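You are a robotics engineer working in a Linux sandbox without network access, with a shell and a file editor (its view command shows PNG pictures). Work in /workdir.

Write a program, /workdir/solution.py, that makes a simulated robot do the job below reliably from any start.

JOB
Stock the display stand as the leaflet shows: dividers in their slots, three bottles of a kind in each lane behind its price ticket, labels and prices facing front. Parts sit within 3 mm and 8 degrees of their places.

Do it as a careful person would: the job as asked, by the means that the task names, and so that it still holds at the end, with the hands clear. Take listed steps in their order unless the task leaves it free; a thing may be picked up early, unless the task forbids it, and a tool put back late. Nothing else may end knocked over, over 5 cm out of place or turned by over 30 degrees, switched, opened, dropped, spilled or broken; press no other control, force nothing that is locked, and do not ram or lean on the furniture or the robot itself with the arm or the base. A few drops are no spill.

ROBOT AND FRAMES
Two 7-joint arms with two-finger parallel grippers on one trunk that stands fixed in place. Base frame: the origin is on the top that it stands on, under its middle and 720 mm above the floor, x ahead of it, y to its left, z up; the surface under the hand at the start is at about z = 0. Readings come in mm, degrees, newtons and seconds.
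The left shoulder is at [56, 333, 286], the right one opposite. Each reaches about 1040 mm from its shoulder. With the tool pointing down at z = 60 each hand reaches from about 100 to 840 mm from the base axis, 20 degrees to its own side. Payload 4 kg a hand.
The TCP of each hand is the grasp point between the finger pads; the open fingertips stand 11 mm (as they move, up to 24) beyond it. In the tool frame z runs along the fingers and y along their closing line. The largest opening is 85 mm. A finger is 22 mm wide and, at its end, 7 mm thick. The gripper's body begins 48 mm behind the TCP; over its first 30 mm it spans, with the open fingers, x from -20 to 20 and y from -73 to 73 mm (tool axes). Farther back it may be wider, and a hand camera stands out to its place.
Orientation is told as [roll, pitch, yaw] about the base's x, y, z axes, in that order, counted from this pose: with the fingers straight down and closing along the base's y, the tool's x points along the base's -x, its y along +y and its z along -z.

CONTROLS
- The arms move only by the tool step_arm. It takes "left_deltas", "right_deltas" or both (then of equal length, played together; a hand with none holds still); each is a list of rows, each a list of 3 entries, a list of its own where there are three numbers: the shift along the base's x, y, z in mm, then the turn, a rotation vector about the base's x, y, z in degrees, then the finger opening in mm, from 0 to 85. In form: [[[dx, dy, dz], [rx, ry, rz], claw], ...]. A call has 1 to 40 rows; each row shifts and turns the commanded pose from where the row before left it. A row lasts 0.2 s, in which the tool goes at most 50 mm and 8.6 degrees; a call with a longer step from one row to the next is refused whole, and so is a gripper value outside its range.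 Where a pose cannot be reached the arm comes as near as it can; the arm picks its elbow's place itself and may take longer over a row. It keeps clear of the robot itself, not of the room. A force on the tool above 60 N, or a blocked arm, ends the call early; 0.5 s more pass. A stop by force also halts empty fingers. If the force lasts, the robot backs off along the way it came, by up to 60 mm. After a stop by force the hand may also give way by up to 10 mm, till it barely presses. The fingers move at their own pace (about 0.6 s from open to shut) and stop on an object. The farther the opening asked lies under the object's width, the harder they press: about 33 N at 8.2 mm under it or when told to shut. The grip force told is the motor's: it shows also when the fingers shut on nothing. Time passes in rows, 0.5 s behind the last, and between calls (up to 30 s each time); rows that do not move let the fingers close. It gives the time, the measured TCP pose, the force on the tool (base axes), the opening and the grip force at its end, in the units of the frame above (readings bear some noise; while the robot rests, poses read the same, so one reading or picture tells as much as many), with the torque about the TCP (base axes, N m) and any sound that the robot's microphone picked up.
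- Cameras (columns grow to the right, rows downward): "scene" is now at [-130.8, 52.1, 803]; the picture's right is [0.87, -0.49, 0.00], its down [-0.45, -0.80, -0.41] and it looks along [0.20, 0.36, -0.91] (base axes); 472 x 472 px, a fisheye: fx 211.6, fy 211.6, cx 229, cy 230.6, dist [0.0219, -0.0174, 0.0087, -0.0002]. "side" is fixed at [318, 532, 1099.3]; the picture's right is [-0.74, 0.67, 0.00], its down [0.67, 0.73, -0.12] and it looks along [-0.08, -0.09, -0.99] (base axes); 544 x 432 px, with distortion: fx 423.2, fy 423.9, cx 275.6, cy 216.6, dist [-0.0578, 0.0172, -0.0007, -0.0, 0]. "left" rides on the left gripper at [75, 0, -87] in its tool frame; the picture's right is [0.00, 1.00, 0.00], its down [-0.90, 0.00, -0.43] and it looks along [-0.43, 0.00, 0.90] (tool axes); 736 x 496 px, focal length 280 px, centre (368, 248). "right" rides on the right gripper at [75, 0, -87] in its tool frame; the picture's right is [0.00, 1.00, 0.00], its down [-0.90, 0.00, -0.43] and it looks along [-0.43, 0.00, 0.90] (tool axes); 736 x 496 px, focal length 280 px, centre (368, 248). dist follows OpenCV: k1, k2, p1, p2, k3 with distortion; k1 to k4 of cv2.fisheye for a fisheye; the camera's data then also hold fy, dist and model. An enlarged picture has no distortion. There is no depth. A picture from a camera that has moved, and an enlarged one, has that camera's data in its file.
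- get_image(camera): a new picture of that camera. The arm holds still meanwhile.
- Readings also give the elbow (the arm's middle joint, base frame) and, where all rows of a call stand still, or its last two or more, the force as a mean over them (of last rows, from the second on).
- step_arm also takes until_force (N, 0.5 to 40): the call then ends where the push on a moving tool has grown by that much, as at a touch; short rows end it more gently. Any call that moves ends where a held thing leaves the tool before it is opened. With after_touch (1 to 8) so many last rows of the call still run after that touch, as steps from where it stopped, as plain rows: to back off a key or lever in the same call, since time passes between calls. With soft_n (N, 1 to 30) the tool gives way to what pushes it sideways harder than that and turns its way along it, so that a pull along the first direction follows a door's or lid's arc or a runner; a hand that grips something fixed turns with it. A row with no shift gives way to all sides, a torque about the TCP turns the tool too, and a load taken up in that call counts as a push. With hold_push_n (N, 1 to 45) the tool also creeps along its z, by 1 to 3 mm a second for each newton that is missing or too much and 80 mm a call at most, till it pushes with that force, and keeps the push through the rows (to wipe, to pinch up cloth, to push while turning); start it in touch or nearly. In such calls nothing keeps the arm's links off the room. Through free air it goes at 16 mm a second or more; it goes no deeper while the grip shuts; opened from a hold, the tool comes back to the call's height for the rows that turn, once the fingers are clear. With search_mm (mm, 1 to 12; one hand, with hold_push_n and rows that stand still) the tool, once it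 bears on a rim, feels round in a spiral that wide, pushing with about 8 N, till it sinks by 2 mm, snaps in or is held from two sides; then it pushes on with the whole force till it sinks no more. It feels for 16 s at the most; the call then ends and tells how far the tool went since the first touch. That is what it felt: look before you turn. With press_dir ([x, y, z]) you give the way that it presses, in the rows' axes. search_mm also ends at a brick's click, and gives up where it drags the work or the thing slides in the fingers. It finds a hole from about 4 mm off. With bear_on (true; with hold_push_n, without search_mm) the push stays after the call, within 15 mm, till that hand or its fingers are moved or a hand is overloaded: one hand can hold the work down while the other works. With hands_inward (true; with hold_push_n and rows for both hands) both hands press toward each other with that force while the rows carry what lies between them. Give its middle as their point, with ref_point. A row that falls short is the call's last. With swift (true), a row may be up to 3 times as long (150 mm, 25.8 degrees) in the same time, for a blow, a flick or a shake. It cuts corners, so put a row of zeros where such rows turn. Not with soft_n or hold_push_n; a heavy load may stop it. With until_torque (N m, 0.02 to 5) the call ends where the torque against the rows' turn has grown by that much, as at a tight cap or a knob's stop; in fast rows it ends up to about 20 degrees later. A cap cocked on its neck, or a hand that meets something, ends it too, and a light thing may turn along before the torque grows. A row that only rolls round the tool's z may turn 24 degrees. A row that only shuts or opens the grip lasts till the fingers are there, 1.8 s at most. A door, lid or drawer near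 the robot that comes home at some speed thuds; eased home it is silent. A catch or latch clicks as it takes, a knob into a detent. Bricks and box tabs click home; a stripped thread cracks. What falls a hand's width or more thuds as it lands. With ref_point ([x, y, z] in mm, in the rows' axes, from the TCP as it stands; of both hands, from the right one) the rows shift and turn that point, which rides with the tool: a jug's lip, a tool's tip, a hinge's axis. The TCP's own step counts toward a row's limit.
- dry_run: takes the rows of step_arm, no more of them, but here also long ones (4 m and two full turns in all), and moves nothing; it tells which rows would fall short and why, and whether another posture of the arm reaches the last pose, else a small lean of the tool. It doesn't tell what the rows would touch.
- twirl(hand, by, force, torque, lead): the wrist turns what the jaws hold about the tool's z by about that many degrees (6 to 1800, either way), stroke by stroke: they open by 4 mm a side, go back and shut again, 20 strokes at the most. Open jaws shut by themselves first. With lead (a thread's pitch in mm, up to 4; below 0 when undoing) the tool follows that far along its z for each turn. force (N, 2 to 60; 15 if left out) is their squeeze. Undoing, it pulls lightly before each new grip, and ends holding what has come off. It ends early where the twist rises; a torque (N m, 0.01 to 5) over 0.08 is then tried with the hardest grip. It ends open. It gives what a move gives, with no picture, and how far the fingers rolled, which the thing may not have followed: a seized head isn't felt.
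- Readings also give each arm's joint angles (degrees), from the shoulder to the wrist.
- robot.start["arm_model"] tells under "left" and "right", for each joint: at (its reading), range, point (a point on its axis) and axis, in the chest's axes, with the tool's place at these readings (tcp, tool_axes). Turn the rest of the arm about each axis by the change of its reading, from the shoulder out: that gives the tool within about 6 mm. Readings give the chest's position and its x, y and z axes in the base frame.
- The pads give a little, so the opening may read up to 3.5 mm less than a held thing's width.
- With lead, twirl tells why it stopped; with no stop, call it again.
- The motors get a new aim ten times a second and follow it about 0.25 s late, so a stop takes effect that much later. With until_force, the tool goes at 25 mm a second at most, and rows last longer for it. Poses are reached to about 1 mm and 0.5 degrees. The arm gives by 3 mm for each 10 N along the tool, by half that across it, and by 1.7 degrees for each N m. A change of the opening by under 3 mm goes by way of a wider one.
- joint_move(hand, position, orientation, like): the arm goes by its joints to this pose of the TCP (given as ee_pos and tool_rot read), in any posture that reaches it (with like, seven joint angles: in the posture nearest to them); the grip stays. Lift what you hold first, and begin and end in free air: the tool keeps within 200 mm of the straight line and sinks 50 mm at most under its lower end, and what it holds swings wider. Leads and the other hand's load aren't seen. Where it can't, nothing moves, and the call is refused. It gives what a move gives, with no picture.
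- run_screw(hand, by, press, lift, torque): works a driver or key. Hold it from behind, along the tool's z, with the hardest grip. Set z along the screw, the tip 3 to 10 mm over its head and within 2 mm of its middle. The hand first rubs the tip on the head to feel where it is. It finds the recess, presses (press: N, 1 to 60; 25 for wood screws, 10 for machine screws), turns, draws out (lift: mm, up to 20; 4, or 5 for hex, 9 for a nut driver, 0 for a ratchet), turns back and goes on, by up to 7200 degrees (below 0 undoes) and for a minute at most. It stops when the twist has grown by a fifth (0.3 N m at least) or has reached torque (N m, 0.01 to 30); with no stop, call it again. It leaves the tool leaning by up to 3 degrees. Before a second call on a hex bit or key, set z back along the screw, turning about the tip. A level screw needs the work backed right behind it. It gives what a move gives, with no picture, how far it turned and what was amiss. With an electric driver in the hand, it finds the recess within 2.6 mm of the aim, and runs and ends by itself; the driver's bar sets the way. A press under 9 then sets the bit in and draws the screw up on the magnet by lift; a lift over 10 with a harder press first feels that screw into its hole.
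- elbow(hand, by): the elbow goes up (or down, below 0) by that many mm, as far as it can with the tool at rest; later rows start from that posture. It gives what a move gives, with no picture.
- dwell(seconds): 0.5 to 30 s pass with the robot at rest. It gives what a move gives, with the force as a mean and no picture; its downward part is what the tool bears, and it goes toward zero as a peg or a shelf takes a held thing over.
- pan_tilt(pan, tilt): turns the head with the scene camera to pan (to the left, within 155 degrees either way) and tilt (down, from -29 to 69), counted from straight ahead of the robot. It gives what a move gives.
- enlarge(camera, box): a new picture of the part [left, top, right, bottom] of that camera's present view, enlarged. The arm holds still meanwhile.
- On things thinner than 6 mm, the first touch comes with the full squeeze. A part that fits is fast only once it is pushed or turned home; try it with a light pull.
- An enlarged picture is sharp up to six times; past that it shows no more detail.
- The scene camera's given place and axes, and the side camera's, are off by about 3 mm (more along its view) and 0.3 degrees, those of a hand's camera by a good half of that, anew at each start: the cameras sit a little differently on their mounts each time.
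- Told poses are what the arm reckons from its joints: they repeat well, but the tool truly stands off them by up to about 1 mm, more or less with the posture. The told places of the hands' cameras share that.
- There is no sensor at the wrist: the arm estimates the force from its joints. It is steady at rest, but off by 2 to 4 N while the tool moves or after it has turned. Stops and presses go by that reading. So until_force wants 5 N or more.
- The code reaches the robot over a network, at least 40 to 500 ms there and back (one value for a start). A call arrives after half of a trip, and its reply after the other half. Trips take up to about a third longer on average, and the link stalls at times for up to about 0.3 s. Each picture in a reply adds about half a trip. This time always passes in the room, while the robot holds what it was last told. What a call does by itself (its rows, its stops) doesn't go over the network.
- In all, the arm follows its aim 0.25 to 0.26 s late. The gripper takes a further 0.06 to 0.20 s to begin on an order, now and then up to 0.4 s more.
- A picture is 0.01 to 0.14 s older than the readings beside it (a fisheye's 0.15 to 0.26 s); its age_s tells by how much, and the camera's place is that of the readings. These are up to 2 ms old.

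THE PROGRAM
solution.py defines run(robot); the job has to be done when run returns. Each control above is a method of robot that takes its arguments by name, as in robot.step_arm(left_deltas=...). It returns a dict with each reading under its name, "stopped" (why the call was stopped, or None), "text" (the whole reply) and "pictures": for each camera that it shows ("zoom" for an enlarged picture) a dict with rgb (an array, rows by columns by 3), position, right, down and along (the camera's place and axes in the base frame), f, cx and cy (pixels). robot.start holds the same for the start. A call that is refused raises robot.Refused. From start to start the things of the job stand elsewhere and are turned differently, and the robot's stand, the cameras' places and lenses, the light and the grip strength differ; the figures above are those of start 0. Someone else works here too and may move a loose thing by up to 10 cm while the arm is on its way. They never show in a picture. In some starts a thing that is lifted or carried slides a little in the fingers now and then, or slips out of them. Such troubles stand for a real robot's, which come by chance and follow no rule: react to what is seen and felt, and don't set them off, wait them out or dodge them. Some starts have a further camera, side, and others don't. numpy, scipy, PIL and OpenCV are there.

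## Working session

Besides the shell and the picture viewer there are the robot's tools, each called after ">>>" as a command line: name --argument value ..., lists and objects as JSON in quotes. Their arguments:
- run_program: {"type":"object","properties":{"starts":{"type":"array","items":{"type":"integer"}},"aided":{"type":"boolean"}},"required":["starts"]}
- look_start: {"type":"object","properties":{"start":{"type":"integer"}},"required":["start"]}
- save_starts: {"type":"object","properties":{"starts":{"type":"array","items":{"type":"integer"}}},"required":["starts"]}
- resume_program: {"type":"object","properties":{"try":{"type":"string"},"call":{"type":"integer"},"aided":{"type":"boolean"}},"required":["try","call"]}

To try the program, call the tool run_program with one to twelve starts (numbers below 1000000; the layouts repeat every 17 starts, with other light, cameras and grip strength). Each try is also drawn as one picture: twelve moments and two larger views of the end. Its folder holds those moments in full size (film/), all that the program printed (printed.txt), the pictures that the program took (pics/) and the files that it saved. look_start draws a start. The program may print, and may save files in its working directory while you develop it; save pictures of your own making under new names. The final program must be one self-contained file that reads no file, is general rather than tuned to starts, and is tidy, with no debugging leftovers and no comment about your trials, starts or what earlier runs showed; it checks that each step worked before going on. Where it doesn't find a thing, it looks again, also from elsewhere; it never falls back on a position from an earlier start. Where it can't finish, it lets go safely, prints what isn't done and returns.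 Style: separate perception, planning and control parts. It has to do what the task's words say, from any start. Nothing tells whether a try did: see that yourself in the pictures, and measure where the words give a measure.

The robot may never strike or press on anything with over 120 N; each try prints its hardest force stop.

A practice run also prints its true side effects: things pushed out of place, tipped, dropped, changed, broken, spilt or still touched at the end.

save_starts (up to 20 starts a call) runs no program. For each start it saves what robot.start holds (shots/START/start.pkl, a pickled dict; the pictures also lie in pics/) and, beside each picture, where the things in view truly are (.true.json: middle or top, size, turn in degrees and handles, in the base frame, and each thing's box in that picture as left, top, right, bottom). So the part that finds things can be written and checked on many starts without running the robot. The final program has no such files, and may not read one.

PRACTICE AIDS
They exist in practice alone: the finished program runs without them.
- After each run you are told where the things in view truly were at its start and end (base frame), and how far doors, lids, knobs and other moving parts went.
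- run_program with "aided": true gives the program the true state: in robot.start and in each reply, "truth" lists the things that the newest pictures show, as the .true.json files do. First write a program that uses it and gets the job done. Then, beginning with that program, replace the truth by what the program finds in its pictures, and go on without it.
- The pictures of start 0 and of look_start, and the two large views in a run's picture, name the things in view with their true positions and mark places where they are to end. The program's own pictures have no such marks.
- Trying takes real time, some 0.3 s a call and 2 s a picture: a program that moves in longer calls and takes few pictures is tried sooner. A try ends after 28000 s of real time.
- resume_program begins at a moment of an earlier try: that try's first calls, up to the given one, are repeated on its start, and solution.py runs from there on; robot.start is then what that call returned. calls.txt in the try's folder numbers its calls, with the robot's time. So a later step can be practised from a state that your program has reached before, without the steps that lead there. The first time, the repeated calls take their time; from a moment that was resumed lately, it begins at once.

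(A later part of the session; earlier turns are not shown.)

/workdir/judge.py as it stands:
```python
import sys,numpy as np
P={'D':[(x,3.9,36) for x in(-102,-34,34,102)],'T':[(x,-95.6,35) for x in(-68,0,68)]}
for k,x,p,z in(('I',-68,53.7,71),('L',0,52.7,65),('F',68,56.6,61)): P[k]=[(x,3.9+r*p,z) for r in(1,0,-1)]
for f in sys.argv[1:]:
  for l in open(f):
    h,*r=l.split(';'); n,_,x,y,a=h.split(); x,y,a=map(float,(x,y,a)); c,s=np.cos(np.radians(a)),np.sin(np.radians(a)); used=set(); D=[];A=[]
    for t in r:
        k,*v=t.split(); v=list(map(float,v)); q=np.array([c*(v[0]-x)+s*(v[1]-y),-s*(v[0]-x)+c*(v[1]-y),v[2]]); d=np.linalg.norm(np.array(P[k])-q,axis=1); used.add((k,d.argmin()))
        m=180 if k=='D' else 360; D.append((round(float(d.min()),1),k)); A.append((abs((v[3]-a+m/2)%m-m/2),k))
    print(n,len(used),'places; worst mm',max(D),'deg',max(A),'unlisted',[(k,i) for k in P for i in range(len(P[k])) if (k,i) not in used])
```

>>> run_program --starts '[416,417,418,419,420,421,422,423]'

```text
start 416: the program ran to its end; ended at 1363 s after 725 calls; force stops 0; side effects: none; picture: runs/042_start416/film.png
truly, at the start (base frame, mm): display stand middle [293.0, -146.0, 37.0], turned -94.0 degrees; lane divider middle [401.0, -321.0, 30.0], turned -107.0 degrees; lane divider middle [391.0, -356.0, 30.0], turned -107.0 degrees; lane divider middle [380.0, -390.0, 30.0], turned -107.0 degrees; lane divider middle [370.0, -425.0, 30.0], turned -107.0 degrees; price ticket middle [187.0, -522.0, 29.0], turned -98.0 degrees; price ticket middle [212.0, -348.0, 29.0], turned -98.0 degrees; price ticket middle [199.0, -435.0, 29.0], turned -98.0 degrees; sealed lutein bottle middle [201.0, 34.0, 51.0], turned -48.0 degrees; sealed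 iron bottle middle [240.0, 125.0, 57.0], turned -167.0 degrees; sealed fish oil bottle middle [147.0, 175.0, 47.0], turned -39.0 degrees; sealed fish oil bottle middle [323.0, 39.0, 47.0], turned -117.0 degrees; sealed lutein bottle middle [315.0, 126.0, 51.0], turned -1.0 degrees; sealed iron bottle middle [321.0, 256.0, 57.0], turned -79.0 degrees; sealed iron bottle middle [409.0, 40.0, 57.0], turned -35.0 degrees; sealed fish oil bottle middle [409.0, 131.0, 47.0], turned -170.0 degrees
truly, at the end (base frame, mm): display stand middle [294.0, -146.0, 37.0], turned -94.0 degrees; lane divider middle [301.0, -113.0, 36.0], turned 86.0 degrees; lane divider middle [306.0, -45.0, 36.0], turned 86.0 degrees; lane divider middle [296.0, -180.0, 36.0], turned -94.0 degrees; lane divider middle [290.0, -248.0, 36.0], turned -94.0 degrees; price ticket middle [203.0, -72.0, 35.0], turned -94.0 degrees; price ticket middle [199.0, -139.0, 35.0], turned -94.0 degrees; price ticket middle [193.0, -206.0, 35.0], turned -94.0 degrees; sealed lutein bottle middle [298.0, -146.0, 65.0], turned -95.0 degrees; sealed iron bottle middle [251.0, -74.0, 71.0], turned -94.0 degrees; sealed fish oil bottle middle [236.0, -209.0, 61.0], turned -93.0 degrees; sealed fish oil bottle middle [291.0, -214.0, 61.0], turned -92.0 degrees; sealed lutein bottle middle [245.0, -142.0, 65.0], turned -94.0 degrees; sealed iron bottle middle [304.0, -79.0, 71.0], turned -94.0 degrees; sealed iron bottle middle [356.0, -83.0, 71.0], turned -95.0 degrees; sealed fish oil bottle middle [349.0, -220.0, 61.0], turned -96.0 degrees
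Setback: the iron bottle slipped out of the left hand
The stand is stocked.

start 417: the program ran to its end; ended at 910 s after 596 calls; force stops 0; side effects: none; picture: runs/042_start417/film.png
truly, at the start (base frame, mm): display stand middle [306.0, 13.0, 37.0], turned -90.0 degrees; lane divider middle [399.0, -209.0, 30.0], turned -118.0 degrees; lane divider middle [382.0, -241.0, 30.0], turned -118.0 degrees; lane divider middle [365.0, -273.0, 30.0], turned -118.0 degrees; lane divider middle [348.0, -305.0, 30.0], turned -118.0 degrees; price ticket middle [205.0, -345.0, 29.0], turned -85.0 degrees; price ticket middle [190.0, -170.0, 29.0], turned -85.0 degrees; price ticket middle [197.0, -258.0, 29.0], turned -85.0 degrees; sealed lutein bottle middle [109.0, 145.0, 51.0], turned -77.0 degrees; sealed iron bottle middle [174.0, 277.0, 57.0], turned -158.0 degrees; sealed fish oil bottle middle [172.0, 392.0, 47.0], turned -76.0 degrees; sealed fish oil bottle middle [273.0, 190.0, 47.0], turned -125.0 degrees; sealed lutein bottle middle [271.0, 285.0, 51.0], turned -8.0 degrees; sealed iron bottle middle [271.0, 361.0, 57.0], turned 93.0 degrees; sealed iron bottle middle [359.0, 190.0, 57.0], turned -35.0 degrees; sealed fish oil bottle middle [359.0, 277.0, 47.0], turned -170.0 degrees
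truly, at the end (base frame, mm): display stand middle [306.0, 13.0, 37.0], turned -90.0 degrees; lane divider middle [311.0, 47.0, 36.0], turned -90.0 degrees; lane divider middle [310.0, 115.0, 36.0], turned 90.0 degrees; lane divider middle [311.0, -21.0, 36.0], turned 90.0 degrees; lane divider middle [311.0, -89.0, 36.0], turned 90.0 degrees; price ticket middle [210.0, 80.0, 35.0], turned -90.0 degrees; price ticket middle [211.0, 12.0, 35.0], turned -90.0 degrees; price ticket middle [211.0, -56.0, 35.0], turned -90.0 degrees; sealed lutein bottle middle [310.0, 14.0, 65.0], turned -90.0 degrees; sealed iron bottle middle [309.0, 81.0, 71.0], turned -89.0 degrees; sealed fish oil bottle middle [255.0, -56.0, 61.0], turned -89.0 degrees; sealed fish oil bottle middle [311.0, -55.0, 61.0], turned -91.0 degrees; sealed lutein bottle middle [258.0, 13.0, 65.0], turned -89.0 degrees; sealed iron bottle middle [255.0, 81.0, 71.0], turned -89.0 degrees; sealed iron bottle middle [363.0, 81.0, 71.0], turned -90.0 degrees; sealed fish oil bottle middle [367.0, -55.0, 61.0], turned -90.0 degrees
The stand is stocked.

start 418: the program ran to its end; ended at 1498 s after 837 calls; force stops 0; side effects: none; picture: runs/042_start418/film.png
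truly, at the start (base frame, mm): display stand middle [286.0, -155.0, 37.0], turned -90.0 degrees; lane divider middle [406.0, -348.0, 30.0], turned -93.0 degrees; lane divider middle [404.0, -384.0, 30.0], turned -93.0 degrees; lane divider middle [402.0, -420.0, 30.0], turned -93.0 degrees; lane divider middle [400.0, -456.0, 30.0], turned -93.0 degrees; price ticket middle [183.0, -335.0, 29.0], turned -81.0 degrees; price ticket middle [197.0, -422.0, 29.0], turned -81.0 degrees; sealed lutein bottle middle [235.0, 49.0, 51.0], turned -17.0 degrees; sealed iron bottle middle [108.0, 0.0, 57.0], turned -139.0 degrees; sealed fish oil bottle middle [133.0, 157.0, 47.0], turned -54.0 degrees; sealed fish oil bottle middle [360.0, 24.0, 47.0], turned -116.0 degrees; sealed lutein bottle middle [253.0, 142.0, 51.0], turned 5.0 degrees; sealed iron bottle middle [331.0, 274.0, 57.0], turned -176.0 degrees; sealed iron bottle middle [448.0, 29.0, 57.0], turned -19.0 degrees; sealed fish oil bottle middle [432.0, 120.0, 47.0], turned -66.0 degrees; sealed lutein bottle middle [425.0, 224.0, 51.0], turned -70.0 degrees
truly, at the end (base frame, mm): display stand middle [286.0, -155.0, 37.0], turned -90.0 degrees; lane divider middle [291.0, -189.0, 36.0], turned -89.0 degrees; lane divider middle [291.0, -257.0, 36.0], turned -90.0 degrees; lane divider middle [291.0, -121.0, 36.0], turned -90.0 degrees; lane divider middle [290.0, -52.0, 36.0], turned -90.0 degrees; price ticket middle [190.0, -88.0, 35.0], turned -90.0 degrees; price ticket middle [191.0, -155.0, 35.0], turned -90.0 degrees; price ticket middle [191.0, -224.0, 35.0], turned -89.0 degrees; sealed lutein bottle middle [290.0, -155.0, 65.0], turned -89.0 degrees; sealed iron bottle middle [342.0, -86.0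, 71.0], turned -90.0 degrees; sealed fish oil bottle middle [234.0, -223.0, 61.0], turned -89.0 degrees; sealed fish oil bottle middle [347.0, -222.0, 61.0], turned -89.0 degrees; sealed lutein bottle middle [237.0, -155.0, 65.0], turned -88.0 degrees; sealed iron bottle middle [290.0, -88.0, 71.0], turned -91.0 degrees; sealed iron bottle middle [236.0, -88.0, 71.0], turned -89.0 degrees; sealed fish oil bottle middle [290.0, -222.0, 61.0], turned -89.0 degrees
Setback: the fish oil ticket does not go into its place
Setback: the iron bottle slipped out of the left hand
The stand is stocked.

start 419: the program ran to its end; ended at 1150 s after 657 calls; force stops 0; side effects: none; picture: runs/042_start419/film.png
truly, at the start (base frame, mm): display stand middle [285.0, 362.0, 37.0], turned -91.0 degrees; lane divider middle [393.0, 145.0, 30.0], turned -92.0 degrees; lane divider middle [392.0, 109.0, 30.0], turned -92.0 degrees; lane divider middle [391.0, 73.0, 30.0], turned -92.0 degrees; lane divider middle [390.0, 37.0, 30.0], turned -92.0 degrees; price ticket middle [208.0, 39.0, 29.0], turned -58.0 degrees; price ticket middle [114.0, 187.0, 29.0], turned -58.0 degrees; price ticket middle [161.0, 113.0, 29.0], turned -58.0 degrees; sealed lutein bottle middle [228.0, 557.0, 51.0], turned -29.0 degrees; sealed iron bottle middle [131.0, 608.0, 57.0], turned -18.0 degrees; sealed fish oil bottle middle [222.0, 646.0, 47.0], turned -46.0 degrees; sealed fish oil bottle middle [329.0, 537.0, 47.0], turned -130.0 degrees; sealed lutein bottle middle [370.0, 630.0, 51.0], turned -20.0 degrees; sealed iron bottle middle [326.0, 708.0, 57.0], turned -92.0 degrees; sealed iron bottle middle [439.0, 507.0, 57.0], turned -19.0 degrees; sealed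 fish oil bottle middle [466.0, 628.0, 47.0], turned 176.0 degrees
truly, at the end (base frame, mm): display stand middle [285.0, 362.0, 37.0], turned -91.0 degrees; lane divider middle [290.0, 396.0, 36.0], turned -90.0 degrees; lane divider middle [289.0, 328.0, 36.0], turned -91.0 degrees; lane divider middle [289.0, 261.0, 36.0], turned 90.0 degrees; lane divider middle [291.0, 464.0, 36.0], turned -91.0 degrees; price ticket middle [190.0, 432.0, 35.0], turned -90.0 degrees; price ticket middle [190.0, 363.0, 35.0], turned -90.0 degrees; price ticket middle [189.0, 296.0, 35.0], turned -90.0 degrees; sealed lutein bottle middle [289.0, 362.0, 65.0], turned -89.0 degrees; sealed iron bottle middle [237.0, 430.0, 71.0], turned -90.0 degrees; sealed fish oil bottle middle [288.0, 295.0, 61.0], turned -89.0 degrees; sealed fish oil bottle middle [233.0, 296.0, 61.0], turned -90.0 degrees; sealed lutein bottle middle [341.0, 362.0, 65.0], turned -90.0 degrees; sealed iron bottle middle [290.0, 431.0, 71.0], turned -90.0 degrees; sealed iron bottle middle [344.0, 430.0, 71.0], turned -90.0 degrees; sealed fish oil bottle middle [345.0, 294.0, 61.0], turned -91.0 degrees
Setback: the divider does not go into its place
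The stand is stocked.

start 420: the program ran to its end; ended at 1661 s after 864 calls; force stops 0; side effects: none; picture: runs/042_start420/film.png
truly, at the start (base frame, mm): display stand middle [289.0, 106.0, 37.0], turned -90.0 degrees; lane divider middle [367.0, -69.0, 30.0], turned -91.0 degrees; lane divider middle [366.0, -105.0, 30.0], turned -91.0 degrees; lane divider middle [366.0, -141.0, 30.0], turned -91.0 degrees; lane divider middle [365.0, -177.0, 30.0], turned -91.0 degrees; price ticket middle [149.0, -251.0, 29.0], turned -106.0 degrees; price ticket middle [197.0, -82.0, 29.0], turned -106.0 degrees; price ticket middle [173.0, -166.0, 29.0], turned -106.0 degrees; sealed lutein bottle middle [210.0, 292.0, 51.0], turned -55.0 degrees; sealed iron bottle middle [185.0, 378.0, 57.0], turned -160.0 degrees; sealed fish oil bottle middle [151.0, 481.0, 47.0], turned -71.0 degrees; sealed fish oil bottle middle [327.0, 289.0, 47.0], turned -131.0 degrees; sealed lutein bottle middle [311.0, 396.0, 51.0], turned 0.0 degrees; sealed iron bottle middle [330.0, 486.0, 57.0], turned -83.0 degrees; sealed iron bottle middle [428.0, 290.0, 57.0], turned -43.0 degrees; sealed fish oil bottle middle [468.0, 379.0, 47.0], turned 179.0 degrees
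truly, at the end (base frame, mm): display stand middle [289.0, 106.0, 37.0], turned -90.0 degrees; lane divider middle [293.0, 72.0, 36.0], turned -90.0 degrees; lane divider middle [293.0, 4.0, 36.0], turned -90.0 degrees; lane divider middle [294.0, 139.0, 36.0], turned -90.0 degrees; lane divider middle [294.0, 208.0, 36.0], turned 90.0 degrees; price ticket middle [194.0, 174.0, 35.0], turned -90.0 degrees; price ticket middle [193.0, 107.0, 35.0], turned -90.0 degrees; price ticket middle [193.0, 38.0, 35.0], turned -90.0 degrees; sealed lutein bottle middle [345.0, 106.0, 65.0], turned -90.0 degrees; sealed iron bottle middle [239.0, 175.0, 71.0], turned -91.0 degrees; sealed fish oil bottle middle [237.0, 38.0, 61.0], turned -90.0 degrees; sealed fish oil bottle middle [292.0, 38.0, 61.0], turned -91.0 degrees; sealed lutein bottle middle [239.0, 106.0, 65.0], turned -89.0 degrees; sealed iron bottle middle [292.0, 173.0, 71.0], turned -92.0 degrees; sealed iron bottle middle [348.0, 174.0, 71.0], turned -90.0 degrees; sealed fish oil bottle middle [348.0, 37.0, 61.0], turned -90.0 degrees
Setback: the left hand did not get hold of the divider
Setback: the lutein bottle is not where it was
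Setback: the fish oil bottle slipped out of the left hand
The stand is stocked.

start 421: the program ran to its end; ended at 2030 s after 849 calls; force stops 0; side effects: none; picture: runs/042_start421/film.png
truly, at the start (base frame, mm): display stand middle [276.0, 167.0, 37.0], turned -5.0 degrees; lane divider middle [361.0, -23.0, 30.0], turned -82.0 degrees; lane divider middle [366.0, -59.0, 30.0], turned -82.0 degrees; lane divider middle [371.0, -94.0, 30.0], turned -82.0 degrees; lane divider middle [376.0, -130.0, 30.0], turned -82.0 degrees; price ticket middle [187.0, -193.0, 29.0], turned -62.0 degrees; price ticket middle [103.0, -38.0, 29.0], turned -62.0 degrees; price ticket middle [145.0, -115.0, 29.0], turned -62.0 degrees; sealed lutein bottle middle [247.0, 334.0, 51.0], turned -49.0 degrees; sealed iron bottle middle [230.0, 431.0, 57.0], turned -161.0 degrees; sealed fish oil bottle middle [135.0, 410.0, 47.0], turned -101.0 degrees; sealed fish oil bottle middle [337.0, 346.0, 47.0], turned -106.0 degrees; sealed lutein bottle middle [328.0, 439.0, 51.0], turned 1.0 degrees; sealed iron bottle middle [329.0, 542.0, 57.0], turned -84.0 degrees; sealed iron bottle middle [424.0, 341.0, 57.0], turned -37.0 degrees; sealed fish oil bottle middle [422.0, 430.0, 47.0], turned -175.0 degrees
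truly, at the end (base frame, mm): display stand middle [276.0, 167.0, 37.0], turned -5.0 degrees; lane divider middle [367.0, -40.0, 29.0], turned -82.0 degrees; lane divider middle [369.0, -61.0, 30.0], turned -82.0 degrees; lane divider middle [175.0, 180.0, 36.0], turned -5.0 degrees; lane divider middle [243.0, 175.0, 36.0], turned -5.0 degrees; price ticket middle [187.0, -193.0, 29.0], turned -62.0 degrees; price ticket middle [103.0, -38.0, 29.0], turned -62.0 degrees; price ticket middle [145.0, -115.0, 29.0], turned -62.0 degrees; sealed lutein bottle middle [247.0, 334.0, 51.0], turned -49.0 degrees; sealed iron bottle middle [230.0, 431.0, 57.0], turned -161.0 degrees; sealed fish oil bottle middle [135.0, 410.0, 47.0], turned -101.0 degrees; sealed fish oil bottle middle [337.0, 346.0, 47.0], turned -106.0 degrees; sealed lutein bottle middle [328.0, 439.0, 51.0], turned 1.0 degrees; sealed iron bottle middle [329.0, 542.0, 57.0], turned -84.0 degrees; sealed iron bottle middle [424.0, 341.0, 57.0], turned -37.0 degrees; sealed fish oil bottle middle [422.0, 430.0, 47.0], turned -175.0 degrees
Setback: the divider slipped out of the right hand
Setback: no divider is in reach
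Setback: the divider is not where it was
Setback: the divider is not where it was
Setback: the divider is not where it was
Setback: the right hand did not get hold of the divider
Setback: no divider is in reach
Setback: the divider is not where it was
Setback: the divider is not where it was
Setback: the right hand did not get hold of the divider
Setback: the divider is not where it was
Setback: no divider is in reach
Setback: no divider is in reach
Setback: the divider is not where it was
Not done: divider, divider, iron ticket, lutein ticket, fish oil ticket, iron bottle, lutein bottle, fish oil bottle, iron bottle, lutein bottle, fish oil bottle, iron bottle, lutein bottle, fish oil bottle.

start 422: the program ran to its end; ended at 1381 s after 655 calls; force stops 0; side effects: none; picture: runs/042_start422/film.png
truly, at the start (base frame, mm): display stand middle [298.0, -44.0, 37.0], turned -84.0 degrees; lane divider middle [375.0, -230.0, 30.0], turned -89.0 degrees; lane divider middle [375.0, -266.0, 30.0], turned -89.0 degrees; lane divider middle [376.0, -302.0, 30.0], turned -89.0 degrees; lane divider middle [376.0, -338.0, 30.0], turned -89.0 degrees; price ticket middle [174.0, -397.0, 29.0], turned -105.0 degrees; price ticket middle [219.0, -227.0, 29.0], turned -105.0 degrees; price ticket middle [196.0, -312.0, 29.0], turned -105.0 degrees; sealed lutein bottle middle [225.0, 149.0, 51.0], turned -47.0 degrees; sealed iron bottle middle [135.0, 188.0, 57.0], turned -134.0 degrees; sealed fish oil bottle middle [205.0, 310.0, 47.0], turned -91.0 degrees; sealed fish oil bottle middle [323.0, 140.0, 47.0], turned -125.0 degrees; sealed lutein bottle middle [322.0, 224.0, 51.0], turned -13.0 degrees; sealed iron bottle middle [319.0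, 313.0, 57.0], turned -85.0 degrees; sealed iron bottle middle [431.0, 131.0, 57.0], turned -9.0 degrees; sealed fish oil bottle middle [411.0, 231.0, 47.0], turned -165.0 degrees
truly, at the end (base frame, mm): display stand middle [298.0, -44.0, 37.0], turned -84.0 degrees; lane divider middle [299.0, -10.0, 36.0], turned 96.0 degrees; lane divider middle [291.0, 58.0, 36.0], turned 96.0 degrees; lane divider middle [306.0, -77.0, 36.0], turned 96.0 degrees; lane divider middle [314.0, -145.0, 36.0], turned -84.0 degrees; price ticket middle [195.0, 14.0, 35.0], turned -84.0 degrees; price ticket middle [203.0, -55.0, 35.0], turned -84.0 degrees; price ticket middle [211.0, -123.0, 35.0], turned -84.0 degrees; sealed lutein bottle middle [303.0, -43.0, 65.0], turned -83.0 degrees; sealed iron bottle middle [242.0, 18.0, 71.0], turned -84.0 degrees; sealed fish oil bottle middle [254.0, -117.0, 61.0], turned -84.0 degrees; sealed fish oil bottle middle [310.0, -111.0, 61.0], turned -85.0 degrees; sealed lutein bottle middle [354.0, -36.0, 65.0], turned -84.0 degrees; sealed iron bottle middle [295.0, 23.0, 71.0], turned -83.0 degrees; sealed iron bottle middle [348.0, 29.0, 71.0], turned -84.0 degrees; sealed fish oil bottle middle [366.0, -105.0, 61.0], turned -85.0 degrees
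Setback: the left arm stopped: out of reach
The stand is stocked.

start 423: the program ran to its end; ended at 1217 s after 610 calls; force stops 0; side effects: none; picture: runs/042_start423/film.png
truly, at the start (base frame, mm): display stand middle [335.0, -52.0, 37.0], turned -90.0 degrees; lane divider middle [392.0, -248.0, 30.0], turned -72.0 degrees; lane divider middle [403.0, -282.0, 30.0], turned -72.0 degrees; lane divider middle [414.0, -316.0, 30.0], turned -72.0 degrees; lane divider middle [425.0, -351.0, 30.0], turned -72.0 degrees; price ticket middle [236.0, -408.0, 29.0], turned -85.0 degrees; price ticket middle [222.0, -233.0, 29.0], turned -85.0 degrees; price ticket middle [229.0, -321.0, 29.0], turned -85.0 degrees; sealed lutein bottle middle [228.0, 157.0, 51.0], turned -75.0 degrees; sealed iron bottle middle [111.0, 124.0, 57.0], turned 116.0 degrees; sealed fish oil bottle middle [156.0, 257.0, 47.0], turned -69.0 degrees; sealed fish oil bottle middle [328.0, 141.0, 47.0], turned -124.0 degrees; sealed lutein bottle middle [249.0, 249.0, 51.0], turned -44.0 degrees; sealed iron bottle middle [320.0, 349.0, 57.0], turned -72.0 degrees; sealed iron bottle middle [494.0, 109.0, 57.0], turned -9.0 degrees; sealed fish oil bottle middle [447.0, 191.0, 47.0], turned -170.0 degrees
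truly, at the end (base frame, mm): display stand middle [335.0, -52.0, 37.0], turned -90.0 degrees; lane divider middle [340.0, 49.0, 36.0], turned 90.0 degrees; lane divider middle [339.0, -18.0, 36.0], turned 89.0 degrees; lane divider middle [339.0, -87.0, 36.0], turned -91.0 degrees; lane divider middle [338.0, -154.0, 36.0], turned 90.0 degrees; price ticket middle [240.0, 17.0, 35.0], turned -90.0 degrees; price ticket middle [239.0, -52.0, 35.0], turned -90.0 degrees; price ticket middle [239.0, -120.0, 35.0], turned -90.0 degrees; sealed lutein bottle middle [340.0, -52.0, 65.0], turned -89.0 degrees; sealed iron bottle middle [340.0, 16.0, 71.0], turned -90.0 degrees; sealed fish oil bottle middle [339.0, -121.0, 61.0], turned -89.0 degrees; sealed fish oil bottle middle [395.0, -121.0, 61.0], turned -92.0 degrees; sealed lutein bottle middle [392.0, -52.0, 65.0], turned -91.0 degrees; sealed iron bottle middle [286.0, 16.0, 71.0], turned -89.0 degrees; sealed iron bottle middle [394.0, 15.0, 71.0], turned -91.0 degrees; sealed fish oil bottle middle [282.0, -120.0, 61.0], turned -90.0 degrees
Setback: the lutein bottle is not where it was
The stand is stocked.
```

```bash
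cd /workdir && cat > ends/042.txt <<'E'
416 S 294 -146 -94; D 301 -113 36 86; D 306 -45 36 86; D 296 -180 36 -94; D 290 -248 36 -94; T 203 -72 35 -94; T 199 -139 35 -94; T 193 -206 35 -94; L 298 -146 65 -95; I 251 -74 71 -94; F 236 -209 61 -93; F 291 -214 61 -92; L 245 -142 65 -94; I 304 -79 71 -94; I 356 -83 71 -95; F 349 -220 61 -96
417 S 306 13 -90; D 311 47 36 -90; D 310 115 36 90; D 311 -21 36 90; D 311 -89 36 90; T 210 80 35 -90; T 211 12 35 -90; T 211 -56 35 -90; L 310 14 65 -90; I 309 81 71 -89; F 255 -56 61 -89; F 311 -55 61 -91; L 258 13 65 -89; I 255 81 71 -89; I 363 81 71 -90; F 367 -55 61 -90
418 S 286 -155 -90; D 291 -189 36 -89; D 291 -257 36 -90; D 291 -121 36 -90; D 290 -52 36 -90; T 190 -88 35 -90; T 191 -155 35 -90; T 191 -224 35 -89; L 290 -155 65 -89; I 342 -86 71 -90; F 234 -223 61 -89; F 347 -222 61 -89; L 237 -155 65 -88; I 290 -88 71 -91; I 236 -88 71 -89; F 290 -222 61 -89
419 S 285 362 -90.5; D 290 396 36 -90; D 289 328 36 -91; D 289 261 36 90; D 291 464 36 -91; T 190 432 35 -90; T 190 363 35 -90; T 189 296 35 -90; L 289 362 65 -89; I 237 430 71 -90; F 288 295 61 -89; F 233 296 61 -90; L 341 362 65 -90; I 290 431 71 -90; I 344 430 71 -90; F 345 294 61 -91
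420 S 289 106 -90; D 293 72 36 -90; D 293 4 36 -90; D 294 139 36 -90; D 294 208 36 90; T 194 174 35 -90; T 193 107 35 -90; T 193 38 35 -90; L 345 106 65 -90; I 239 175 71 -91; F 237 38 61 -90; F 292 38 61 -91; L 239 106 65 -89; I 292 173 71 -92; I 348 174 71 -90; F 348 37 61 -90
422 S 298 -44 -84; D 299 -10 36 96; D 291 58 36 96; D 306 -77 36 96; D 314 -145 36 -84; T 195 14 35 -84; T 203 -55 35 -84; T 211 -123 35 -84; L 303 -43 65 -83; I 242 18 71 -84; F 254 -117 61 -84; F 310 -111 61 -85; L 354 -36 65 -84; I 295 23 71 -83; I 348 29 71 -84; F 366 -105 61 -85
423 S 335 -52 -90; D 340 49 36 90; D 339 -18 36 89; D 339 -87 36 -91; D 338 -154 36 90; T 240 17 35 -90; T 239 -52 35 -90; T 239 -120 35 -90; L 340 -52 65 -89; I 340 16 71 -90; F 339 -121 61 -89; F 395 -121 61 -92; L 392 -52 65 -91; I 286 16 71 -89; I 394 15 71 -91; F 282 -120 61 -90
E
python3 judge.py ends/042.txt; python3 endcheck2.py 042; wc -l src/*.py
```

```text
416 15 places; worst mm (2.1, 'I') deg (2.0, 'F') unlisted [('L', 0)]
417 15 places; worst mm (2.0, 'F') deg (1.0, 'L') unlisted [('L', 0)]
418 15 places; worst mm (1.9, 'I') deg (2.0, 'L') unlisted [('L', 0)]
419 15 places; worst mm (2.0, 'F') deg (1.5, 'L') unlisted [('L', 2)]
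420 15 places; worst mm (1.8, 'F') deg (2.0, 'I') unlisted [('L', 1)]
422 15 places; worst mm (2.1, 'L') deg (1.0, 'L') unlisted [('L', 2)]
423 15 places; worst mm (1.7, 'I') deg (2.0, 'F') unlisted [('L', 2)]
416 lutein bottle row 0 ['1.5 mm (rms 0.4)', '1.9 mm (rms 0.3)', '1.5 mm (rms 0.5)'] ['-1.8 deg (clarity 19)']
417 lutein bottle row 0 ['0.3 mm (rms 0.3)', '0.3 mm (rms 0.3)', '0.3 mm (rms 0.3)'] ['0.9 deg (clarity 18)']
418 lutein bottle row 0 ['1.2 mm (rms 0.3)', '1.5 mm (rms 0.3)', '1.0 mm (rms 0.4)'] ['0.4 deg (clarity 18)']
419 lutein bottle row 2 ['1.1 mm (rms 0.3)', '0.3 mm (rms 0.3)', '1.0 mm (rms 0.3)'] ['0.9 deg (clarity 11)']
420 lutein bottle row 1 ['0.5 mm (rms 0.4)', '0.1 mm (rms 0.3)', '0.1 mm (rms 0.4)'] ['1.4 deg (clarity 15)', '1.5 deg (clarity 15)']
422 lutein bottle row 2 ['1.0 mm (rms 0.5)', '0.8 mm (rms 0.3)', '1.0 mm (rms 0.3)'] ['0.0 deg (clarity 13)']
423 lutein bottle row 2 ['0.4 mm (rms 0.4)', '0.3 mm (rms 0.2)', '0.8 mm (rms 0.4)'] ['-2.5 deg (clarity 14)']
    16 src/00_head.py
    79 src/10_geometry.py
   163 src/12_solids.py
    22 src/14_gripper.py
   161 src/16_parts.py
   257 src/20_view.py
    53 src/22_label.py
   113 src/24_spot.py
   647 src/26_scene.py
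    96 src/30_kinematics.py
   169 src/32_grasps.py
   240 src/34_planner.py
   125 src/40_control.py
   304 src/42_hands.py
   236 src/50_job.py
  2681 total
```

View /workdir/runs/042_start421/film.png

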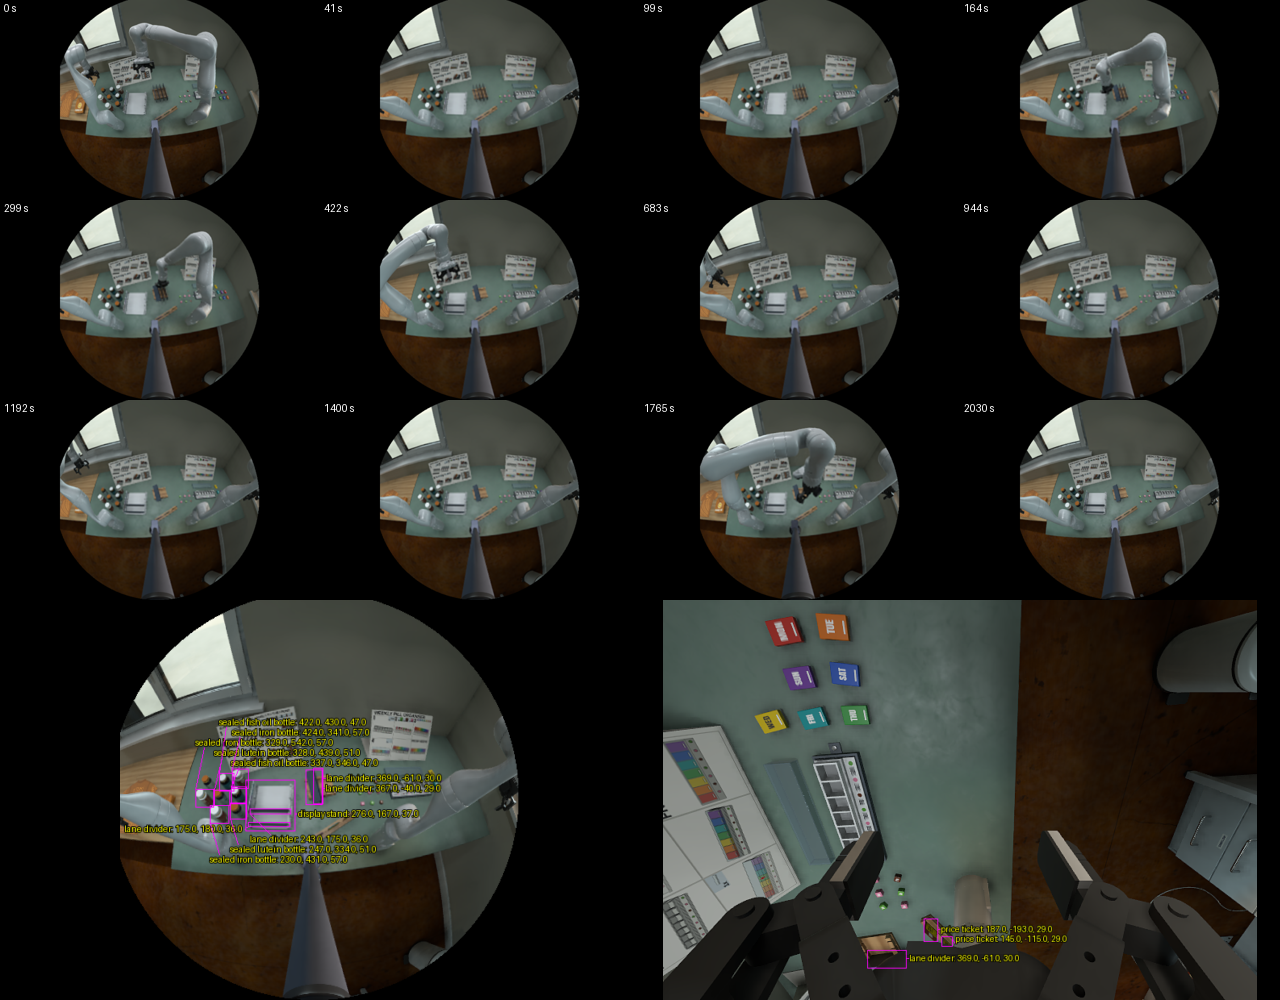

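```bash
cd /workdir; cat src/50_job.py; sed -n 1,330p src/26_scene.py | head -c 100
```

```text
# ======================================================================================
# The job
# ======================================================================================

class Job:
    """Works through the leaflet. After a setback it puts down what it holds, looks at everything again and goes on."""

    # (bearing toward the arm's own side, distance from its base, spin of the tool)
    STATIONS = ((40, 300, -120), (35, 480, 0), (40, 300, 0), (40, 300, 120),
                (-40, 300, 120), (-40, 300, 0), (-35, 480, 0), (-40, 300, -120))
    FURTHER_STATIONS = ((-45, 520, -70), (-10, 560, -140), (0, 400, 60), (20, 560, 140), (70, 520, 70), (85, 350, -60))
    ALL_ROUND = ((-120, 16), (0, 16), (120, 16))
    SIDES_AND_FRONT = ((-115, 28), (115, 28), (0, 42))
    STAGE_ENDS = (4, 7, 10, 13, 16)
    # How many mm a bottle may be off: in each round of corrections to its own row, and while later rows are filled.
    SLACKS, LATER_SLACK = (1.8, 2.0, 2.3, 2.6, 2.9), 2.5
    TOLERANCE = SLACKS[-1]
    MOST_SETBACKS, MOST_SETBACKS_IN_A_ROW = 40, 12

    def __init__(self, robot):
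        self.robot = robot
        self.arms = [Arm(robot, "left"), Arm(robot, "right")]
        self.planner = Planner(self.arms)
        self.hands = Hands(self.planner)
        self.calibrated = set()

    @property
    def scene(self):
        return self.planner.scene

    def stocked(self):
        return [place for place in self.scene.places if self.scene.occupant(place)] if self.scene else []

    def run(self):
        progress = [0]
        while not self._try(self.free_hands, self.survey, self.stock):
            progress.append(max(progress[-1], len(self.stocked())))
            if len(progress) > self.MOST_SETBACKS or progress.count(progress[-1]) > self.MOST_SETBACKS_IN_A_ROW:
                break
        self._try(self.free_hands)
        for arm in self.arms:
            self._try(functools.partial(self.hands.park, arm))
        self.report()

    def _try(self, *steps):
        try:
            for step in steps:
                step()
        except (Setback, self.robot.Refused) as trouble:
            print(f"Setback: {trouble}")
        except (ValueError, IndexError, cv2.error) as error:
            print(f"Setback: what was seen could not be evaluated ({error})")
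        else:
            return True
        return False

    def free_hands(self):
        """Puts a held part back, or on the table; at worst it is lowered till it touches, and let go."""
        for arm in self.arms:
            if arm.load:
                self._try(functools.partial(self.hands.park, self.planner.other(arm)))
                self._try(functools.partial(self.hands.set_down, arm, arm.load.origin))
            if arm.load:
                arm.creep(shift(z=-arm.pose[2, 3]) @ arm.pose)
            if arm.claw == 0:
                self.hands.let_go(arm, arm.opening + 12)
            self.hands.rise(arm)

    def survey(self):
        """Finds the stand and all the parts, from further stations too if something is missing."""
        views = {arm: [] for arm in self.arms}
        for stations in (self.STATIONS, self.FURTHER_STATIONS):
            for arm in sorted(self.arms, key=lambda arm: arm is not self.hands.active):
                views[arm] += [self.hands.look_from(arm, *station) for station in stations]
            lacking = self._read_survey(views)
            if not lacking:
                return
        if self.scene is None or "the stand" in lacking:
            raise Setback(f"not found: {', '.join(lacking)}")
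        print(f"Not found so far: {', '.join(lacking)}")

    def _read_survey(self, views):
        """Brings the scene up to date from each arm's views; returns the names of what isn't found."""
        for arm in self.arms:
            if arm not in self.calibrated:
                arm.calibration.white = guess_white(views[arm])
            for view in views[arm]:
                view.calibrate(arm.calibration)
        every_view, stocked = sum(views.values(), []), self.stocked()
        stand = find_stand(every_view, self.scene and self.scene.stand, stocked)
        if stand is None:
            return ["the stand"]
        if self.scene is None:
            products = read_lanes(every_view, stand)
            if products is None:
                return ["the lanes' headers"]
            self.planner.scene = Scene(stand, products)
        self.scene.move_stand(stand)
        for arm in sorted(set(self.arms) - self.calibrated, key=lambda arm: arm is not self.hands.active):
            self._calibrate(arm, views[arm])
        if stocked:
            every_view += self.inspect()[1]
        self.scene.survey(every_view)
        return sorted({place.name for place in self.scene.places if self.scene.missing(place)})

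    def _calibrate(self, arm, views):
        close_views = self.hands.look_at_stand(arm, self.ALL_ROUND)
        mount, disagreement = find_mount(close_views, self.scene.stand)
        if disagreement > 2.5:
            raise Setback(f"the {arm.side} camera's views of the stand disagree")
        arm.calibration.mount, arm.calibration.white = mount, find_white(close_views, self.scene.stand)
        self.calibrated.add(arm)
        for view in views:
            view.calibrate(arm.calibration)

    def inspect(self):
        """Measures what is in the stand and reads the foremost labels; returns whether all is there, and the views."""
        arm = self.hands.active
        views = self.hands.look_at_stand(arm, self.SIDES_AND_FRONT)
        complete = self.scene.inspect(views)
        for bottle in self.scene.foremost_bottles():
            self.scene.inspect_print(bottle, arm.look(moved(bottle.pose, bottle.shape.core)))
        for reader in (arm, self.planner.other(arm)):
            for ticket in self.scene.unread_tickets():
                self.scene.inspect_print(ticket, self.hands.look_at_ticket(reader, ticket))
        return complete, views

    def stock(self):
        """Takes the leaflet's steps in order; each is inspected, and put right, before the next."""
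        places = self.scene.places
        for first, end in zip((0, *self.STAGE_ENDS), self.STAGE_ENDS):
            for slack in self.SLACKS:
                current = [] if any(map(self.scene.occupant, places[end:])) else places[first:end]
                slacks = {place: slack if place in current else max(slack, self.LATER_SLACK) for place in places[:end]}
                wrong = [place for place in slacks if not self.scene.is_filled(place, slacks[place])]
                for place in wrong:
                    self.fill(place)
                if wrong and not self.inspect()[0]:
                    raise Setback("the stand does not look as it should")
            if not all(self.scene.is_filled(place, self.TOLERANCE) for place in places[:end]):
                raise Setback("a part will not stay in its place")

    def fill(self, place):
        if place.is_bottle and self.scene.is_filled(place, 6) and self.touch_up(place):
            return
        for _ in range(8):
            if self.deliver(self.fetch(place), place):
                return
        raise Setback(f"no {place.name} could be brought to its place")

    def touch_up(self, place):
        """Puts right a bottle that is only slightly off its place; False if it has to be taken out for that."""
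        choice = self._confirmed_choice([self.scene.occupant(place)], place)
        if choice is None or choice.pose is None:
            return self.scene.is_filled(place, self.TOLERANCE)
        self.hands.adjust(choice.arm, choice.part, choice.grasp, self.scene.stand @ place.pose)
        return True

    def _confirmed_choice(self, parts, place):
        """The planner's best choice that the robot confirms to be in reach, or None."""
        for _ in range(30):
            choice = self.planner.choose(parts, place, self.hands.active)
            if choice is None:
                break
            arm, part, grasp, pose = choice
            self.hands.call(arm, part.pose @ grasp.pose)
            if self.hands.can_take(arm, part, grasp, None if pose is None else self.scene.stand @ pose):
                return choice
        return None

    def _choose(self, parts, place):
        """The choice for one of some parts or, if no hand gets at them, for a neighbour that is in the way."""
        for group in [parts] + [[neighbour] for neighbour in self.scene.neighbours(parts)]:
            choice = self._confirmed_choice(group, place)
            if choice:
                return choice
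        self.scene.refuted += [part.at(part.pose) for part in parts]
        raise Setback(f"no {place.name} is in reach")

    def draw_out(self, plate):
        """Draws a plate into the open if it has fallen where the fingers can hardly get round it."""
        examiner = None
        for _ in range(6):
            drag = self.planner.drag(plate)
            if drag is None:
                return
            self.hands.call(drag.arm, drag.tool)
            if drag.arm is examiner:
                self.hands.drag(plate, *drag)
            self.hands.examine(drag.arm, plate, drag.tool)
            examiner = drag.arm

    def fetch(self, place):
        """Picks up a part that belongs in a place, or is in its way; returns the arm that holds it."""
        for part in self.scene.candidates(place):
            self.draw_out(part)
        arm, part, grasp, _ = self._choose(self.scene.candidates(place), place)
        for _ in range(4):
            examined, expected = (arm, part), part.pose
            views = self.hands.examine(arm, part, part.pose @ grasp.pose)
            if not part.stands or np.linalg.norm(turn_between(part.pose, expected)) > 12:
                arm, part, grasp, _ = self._choose([part], place)
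            if (arm, part) == examined:
                break
        self.hands.take(arm, part, grasp, views)
        self.hands.lift(arm)
        return arm

    def deliver(self, arm, place):
        """Sets the held part into its place, and tells whether it did; a bottle may have to be regrasped first."""
        for _ in range(6):
            load = arm.load
            costs, poses = self.planner.placings(arm, load.part, place)
            index = grasps_of(load.part.shape).index(load.grasp)
            if costs[index] < np.inf:
                tool = self.scene.stand @ poses[index] @ inverse(load.pose)
                if arm.can_follow(*self.planner.route(arm, tool, load)):
                    self.hands.insert(arm, poses[index])
                    return True
                self.planner.shun(arm, tool)
            if load.part.is_bottle or not load.part.is_like(place):
                self.hands.set_down(arm)
                return False
            arm = self.hands.hand_over(arm, place)
        raise Setback(f"the {place.name} cannot be brought to its place")

    def report(self):
        if self.scene is None:
            print("Not done: the stand was not found.")
            return
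        left = [place.name for place in self.scene.places if not self.scene.is_filled(place, 3.0)]
        print(f"Not done: {', '.join(left)}." if left else "The stand is stocked.")


def run(robot):
    Job(robot).run()
ON_LEVEL, ANY_WAY = (1, 1, 0, 0, 0, 1), (1, 1, 1, 1, 1, 1)


def guess_white(views):
    """Roughly 
```

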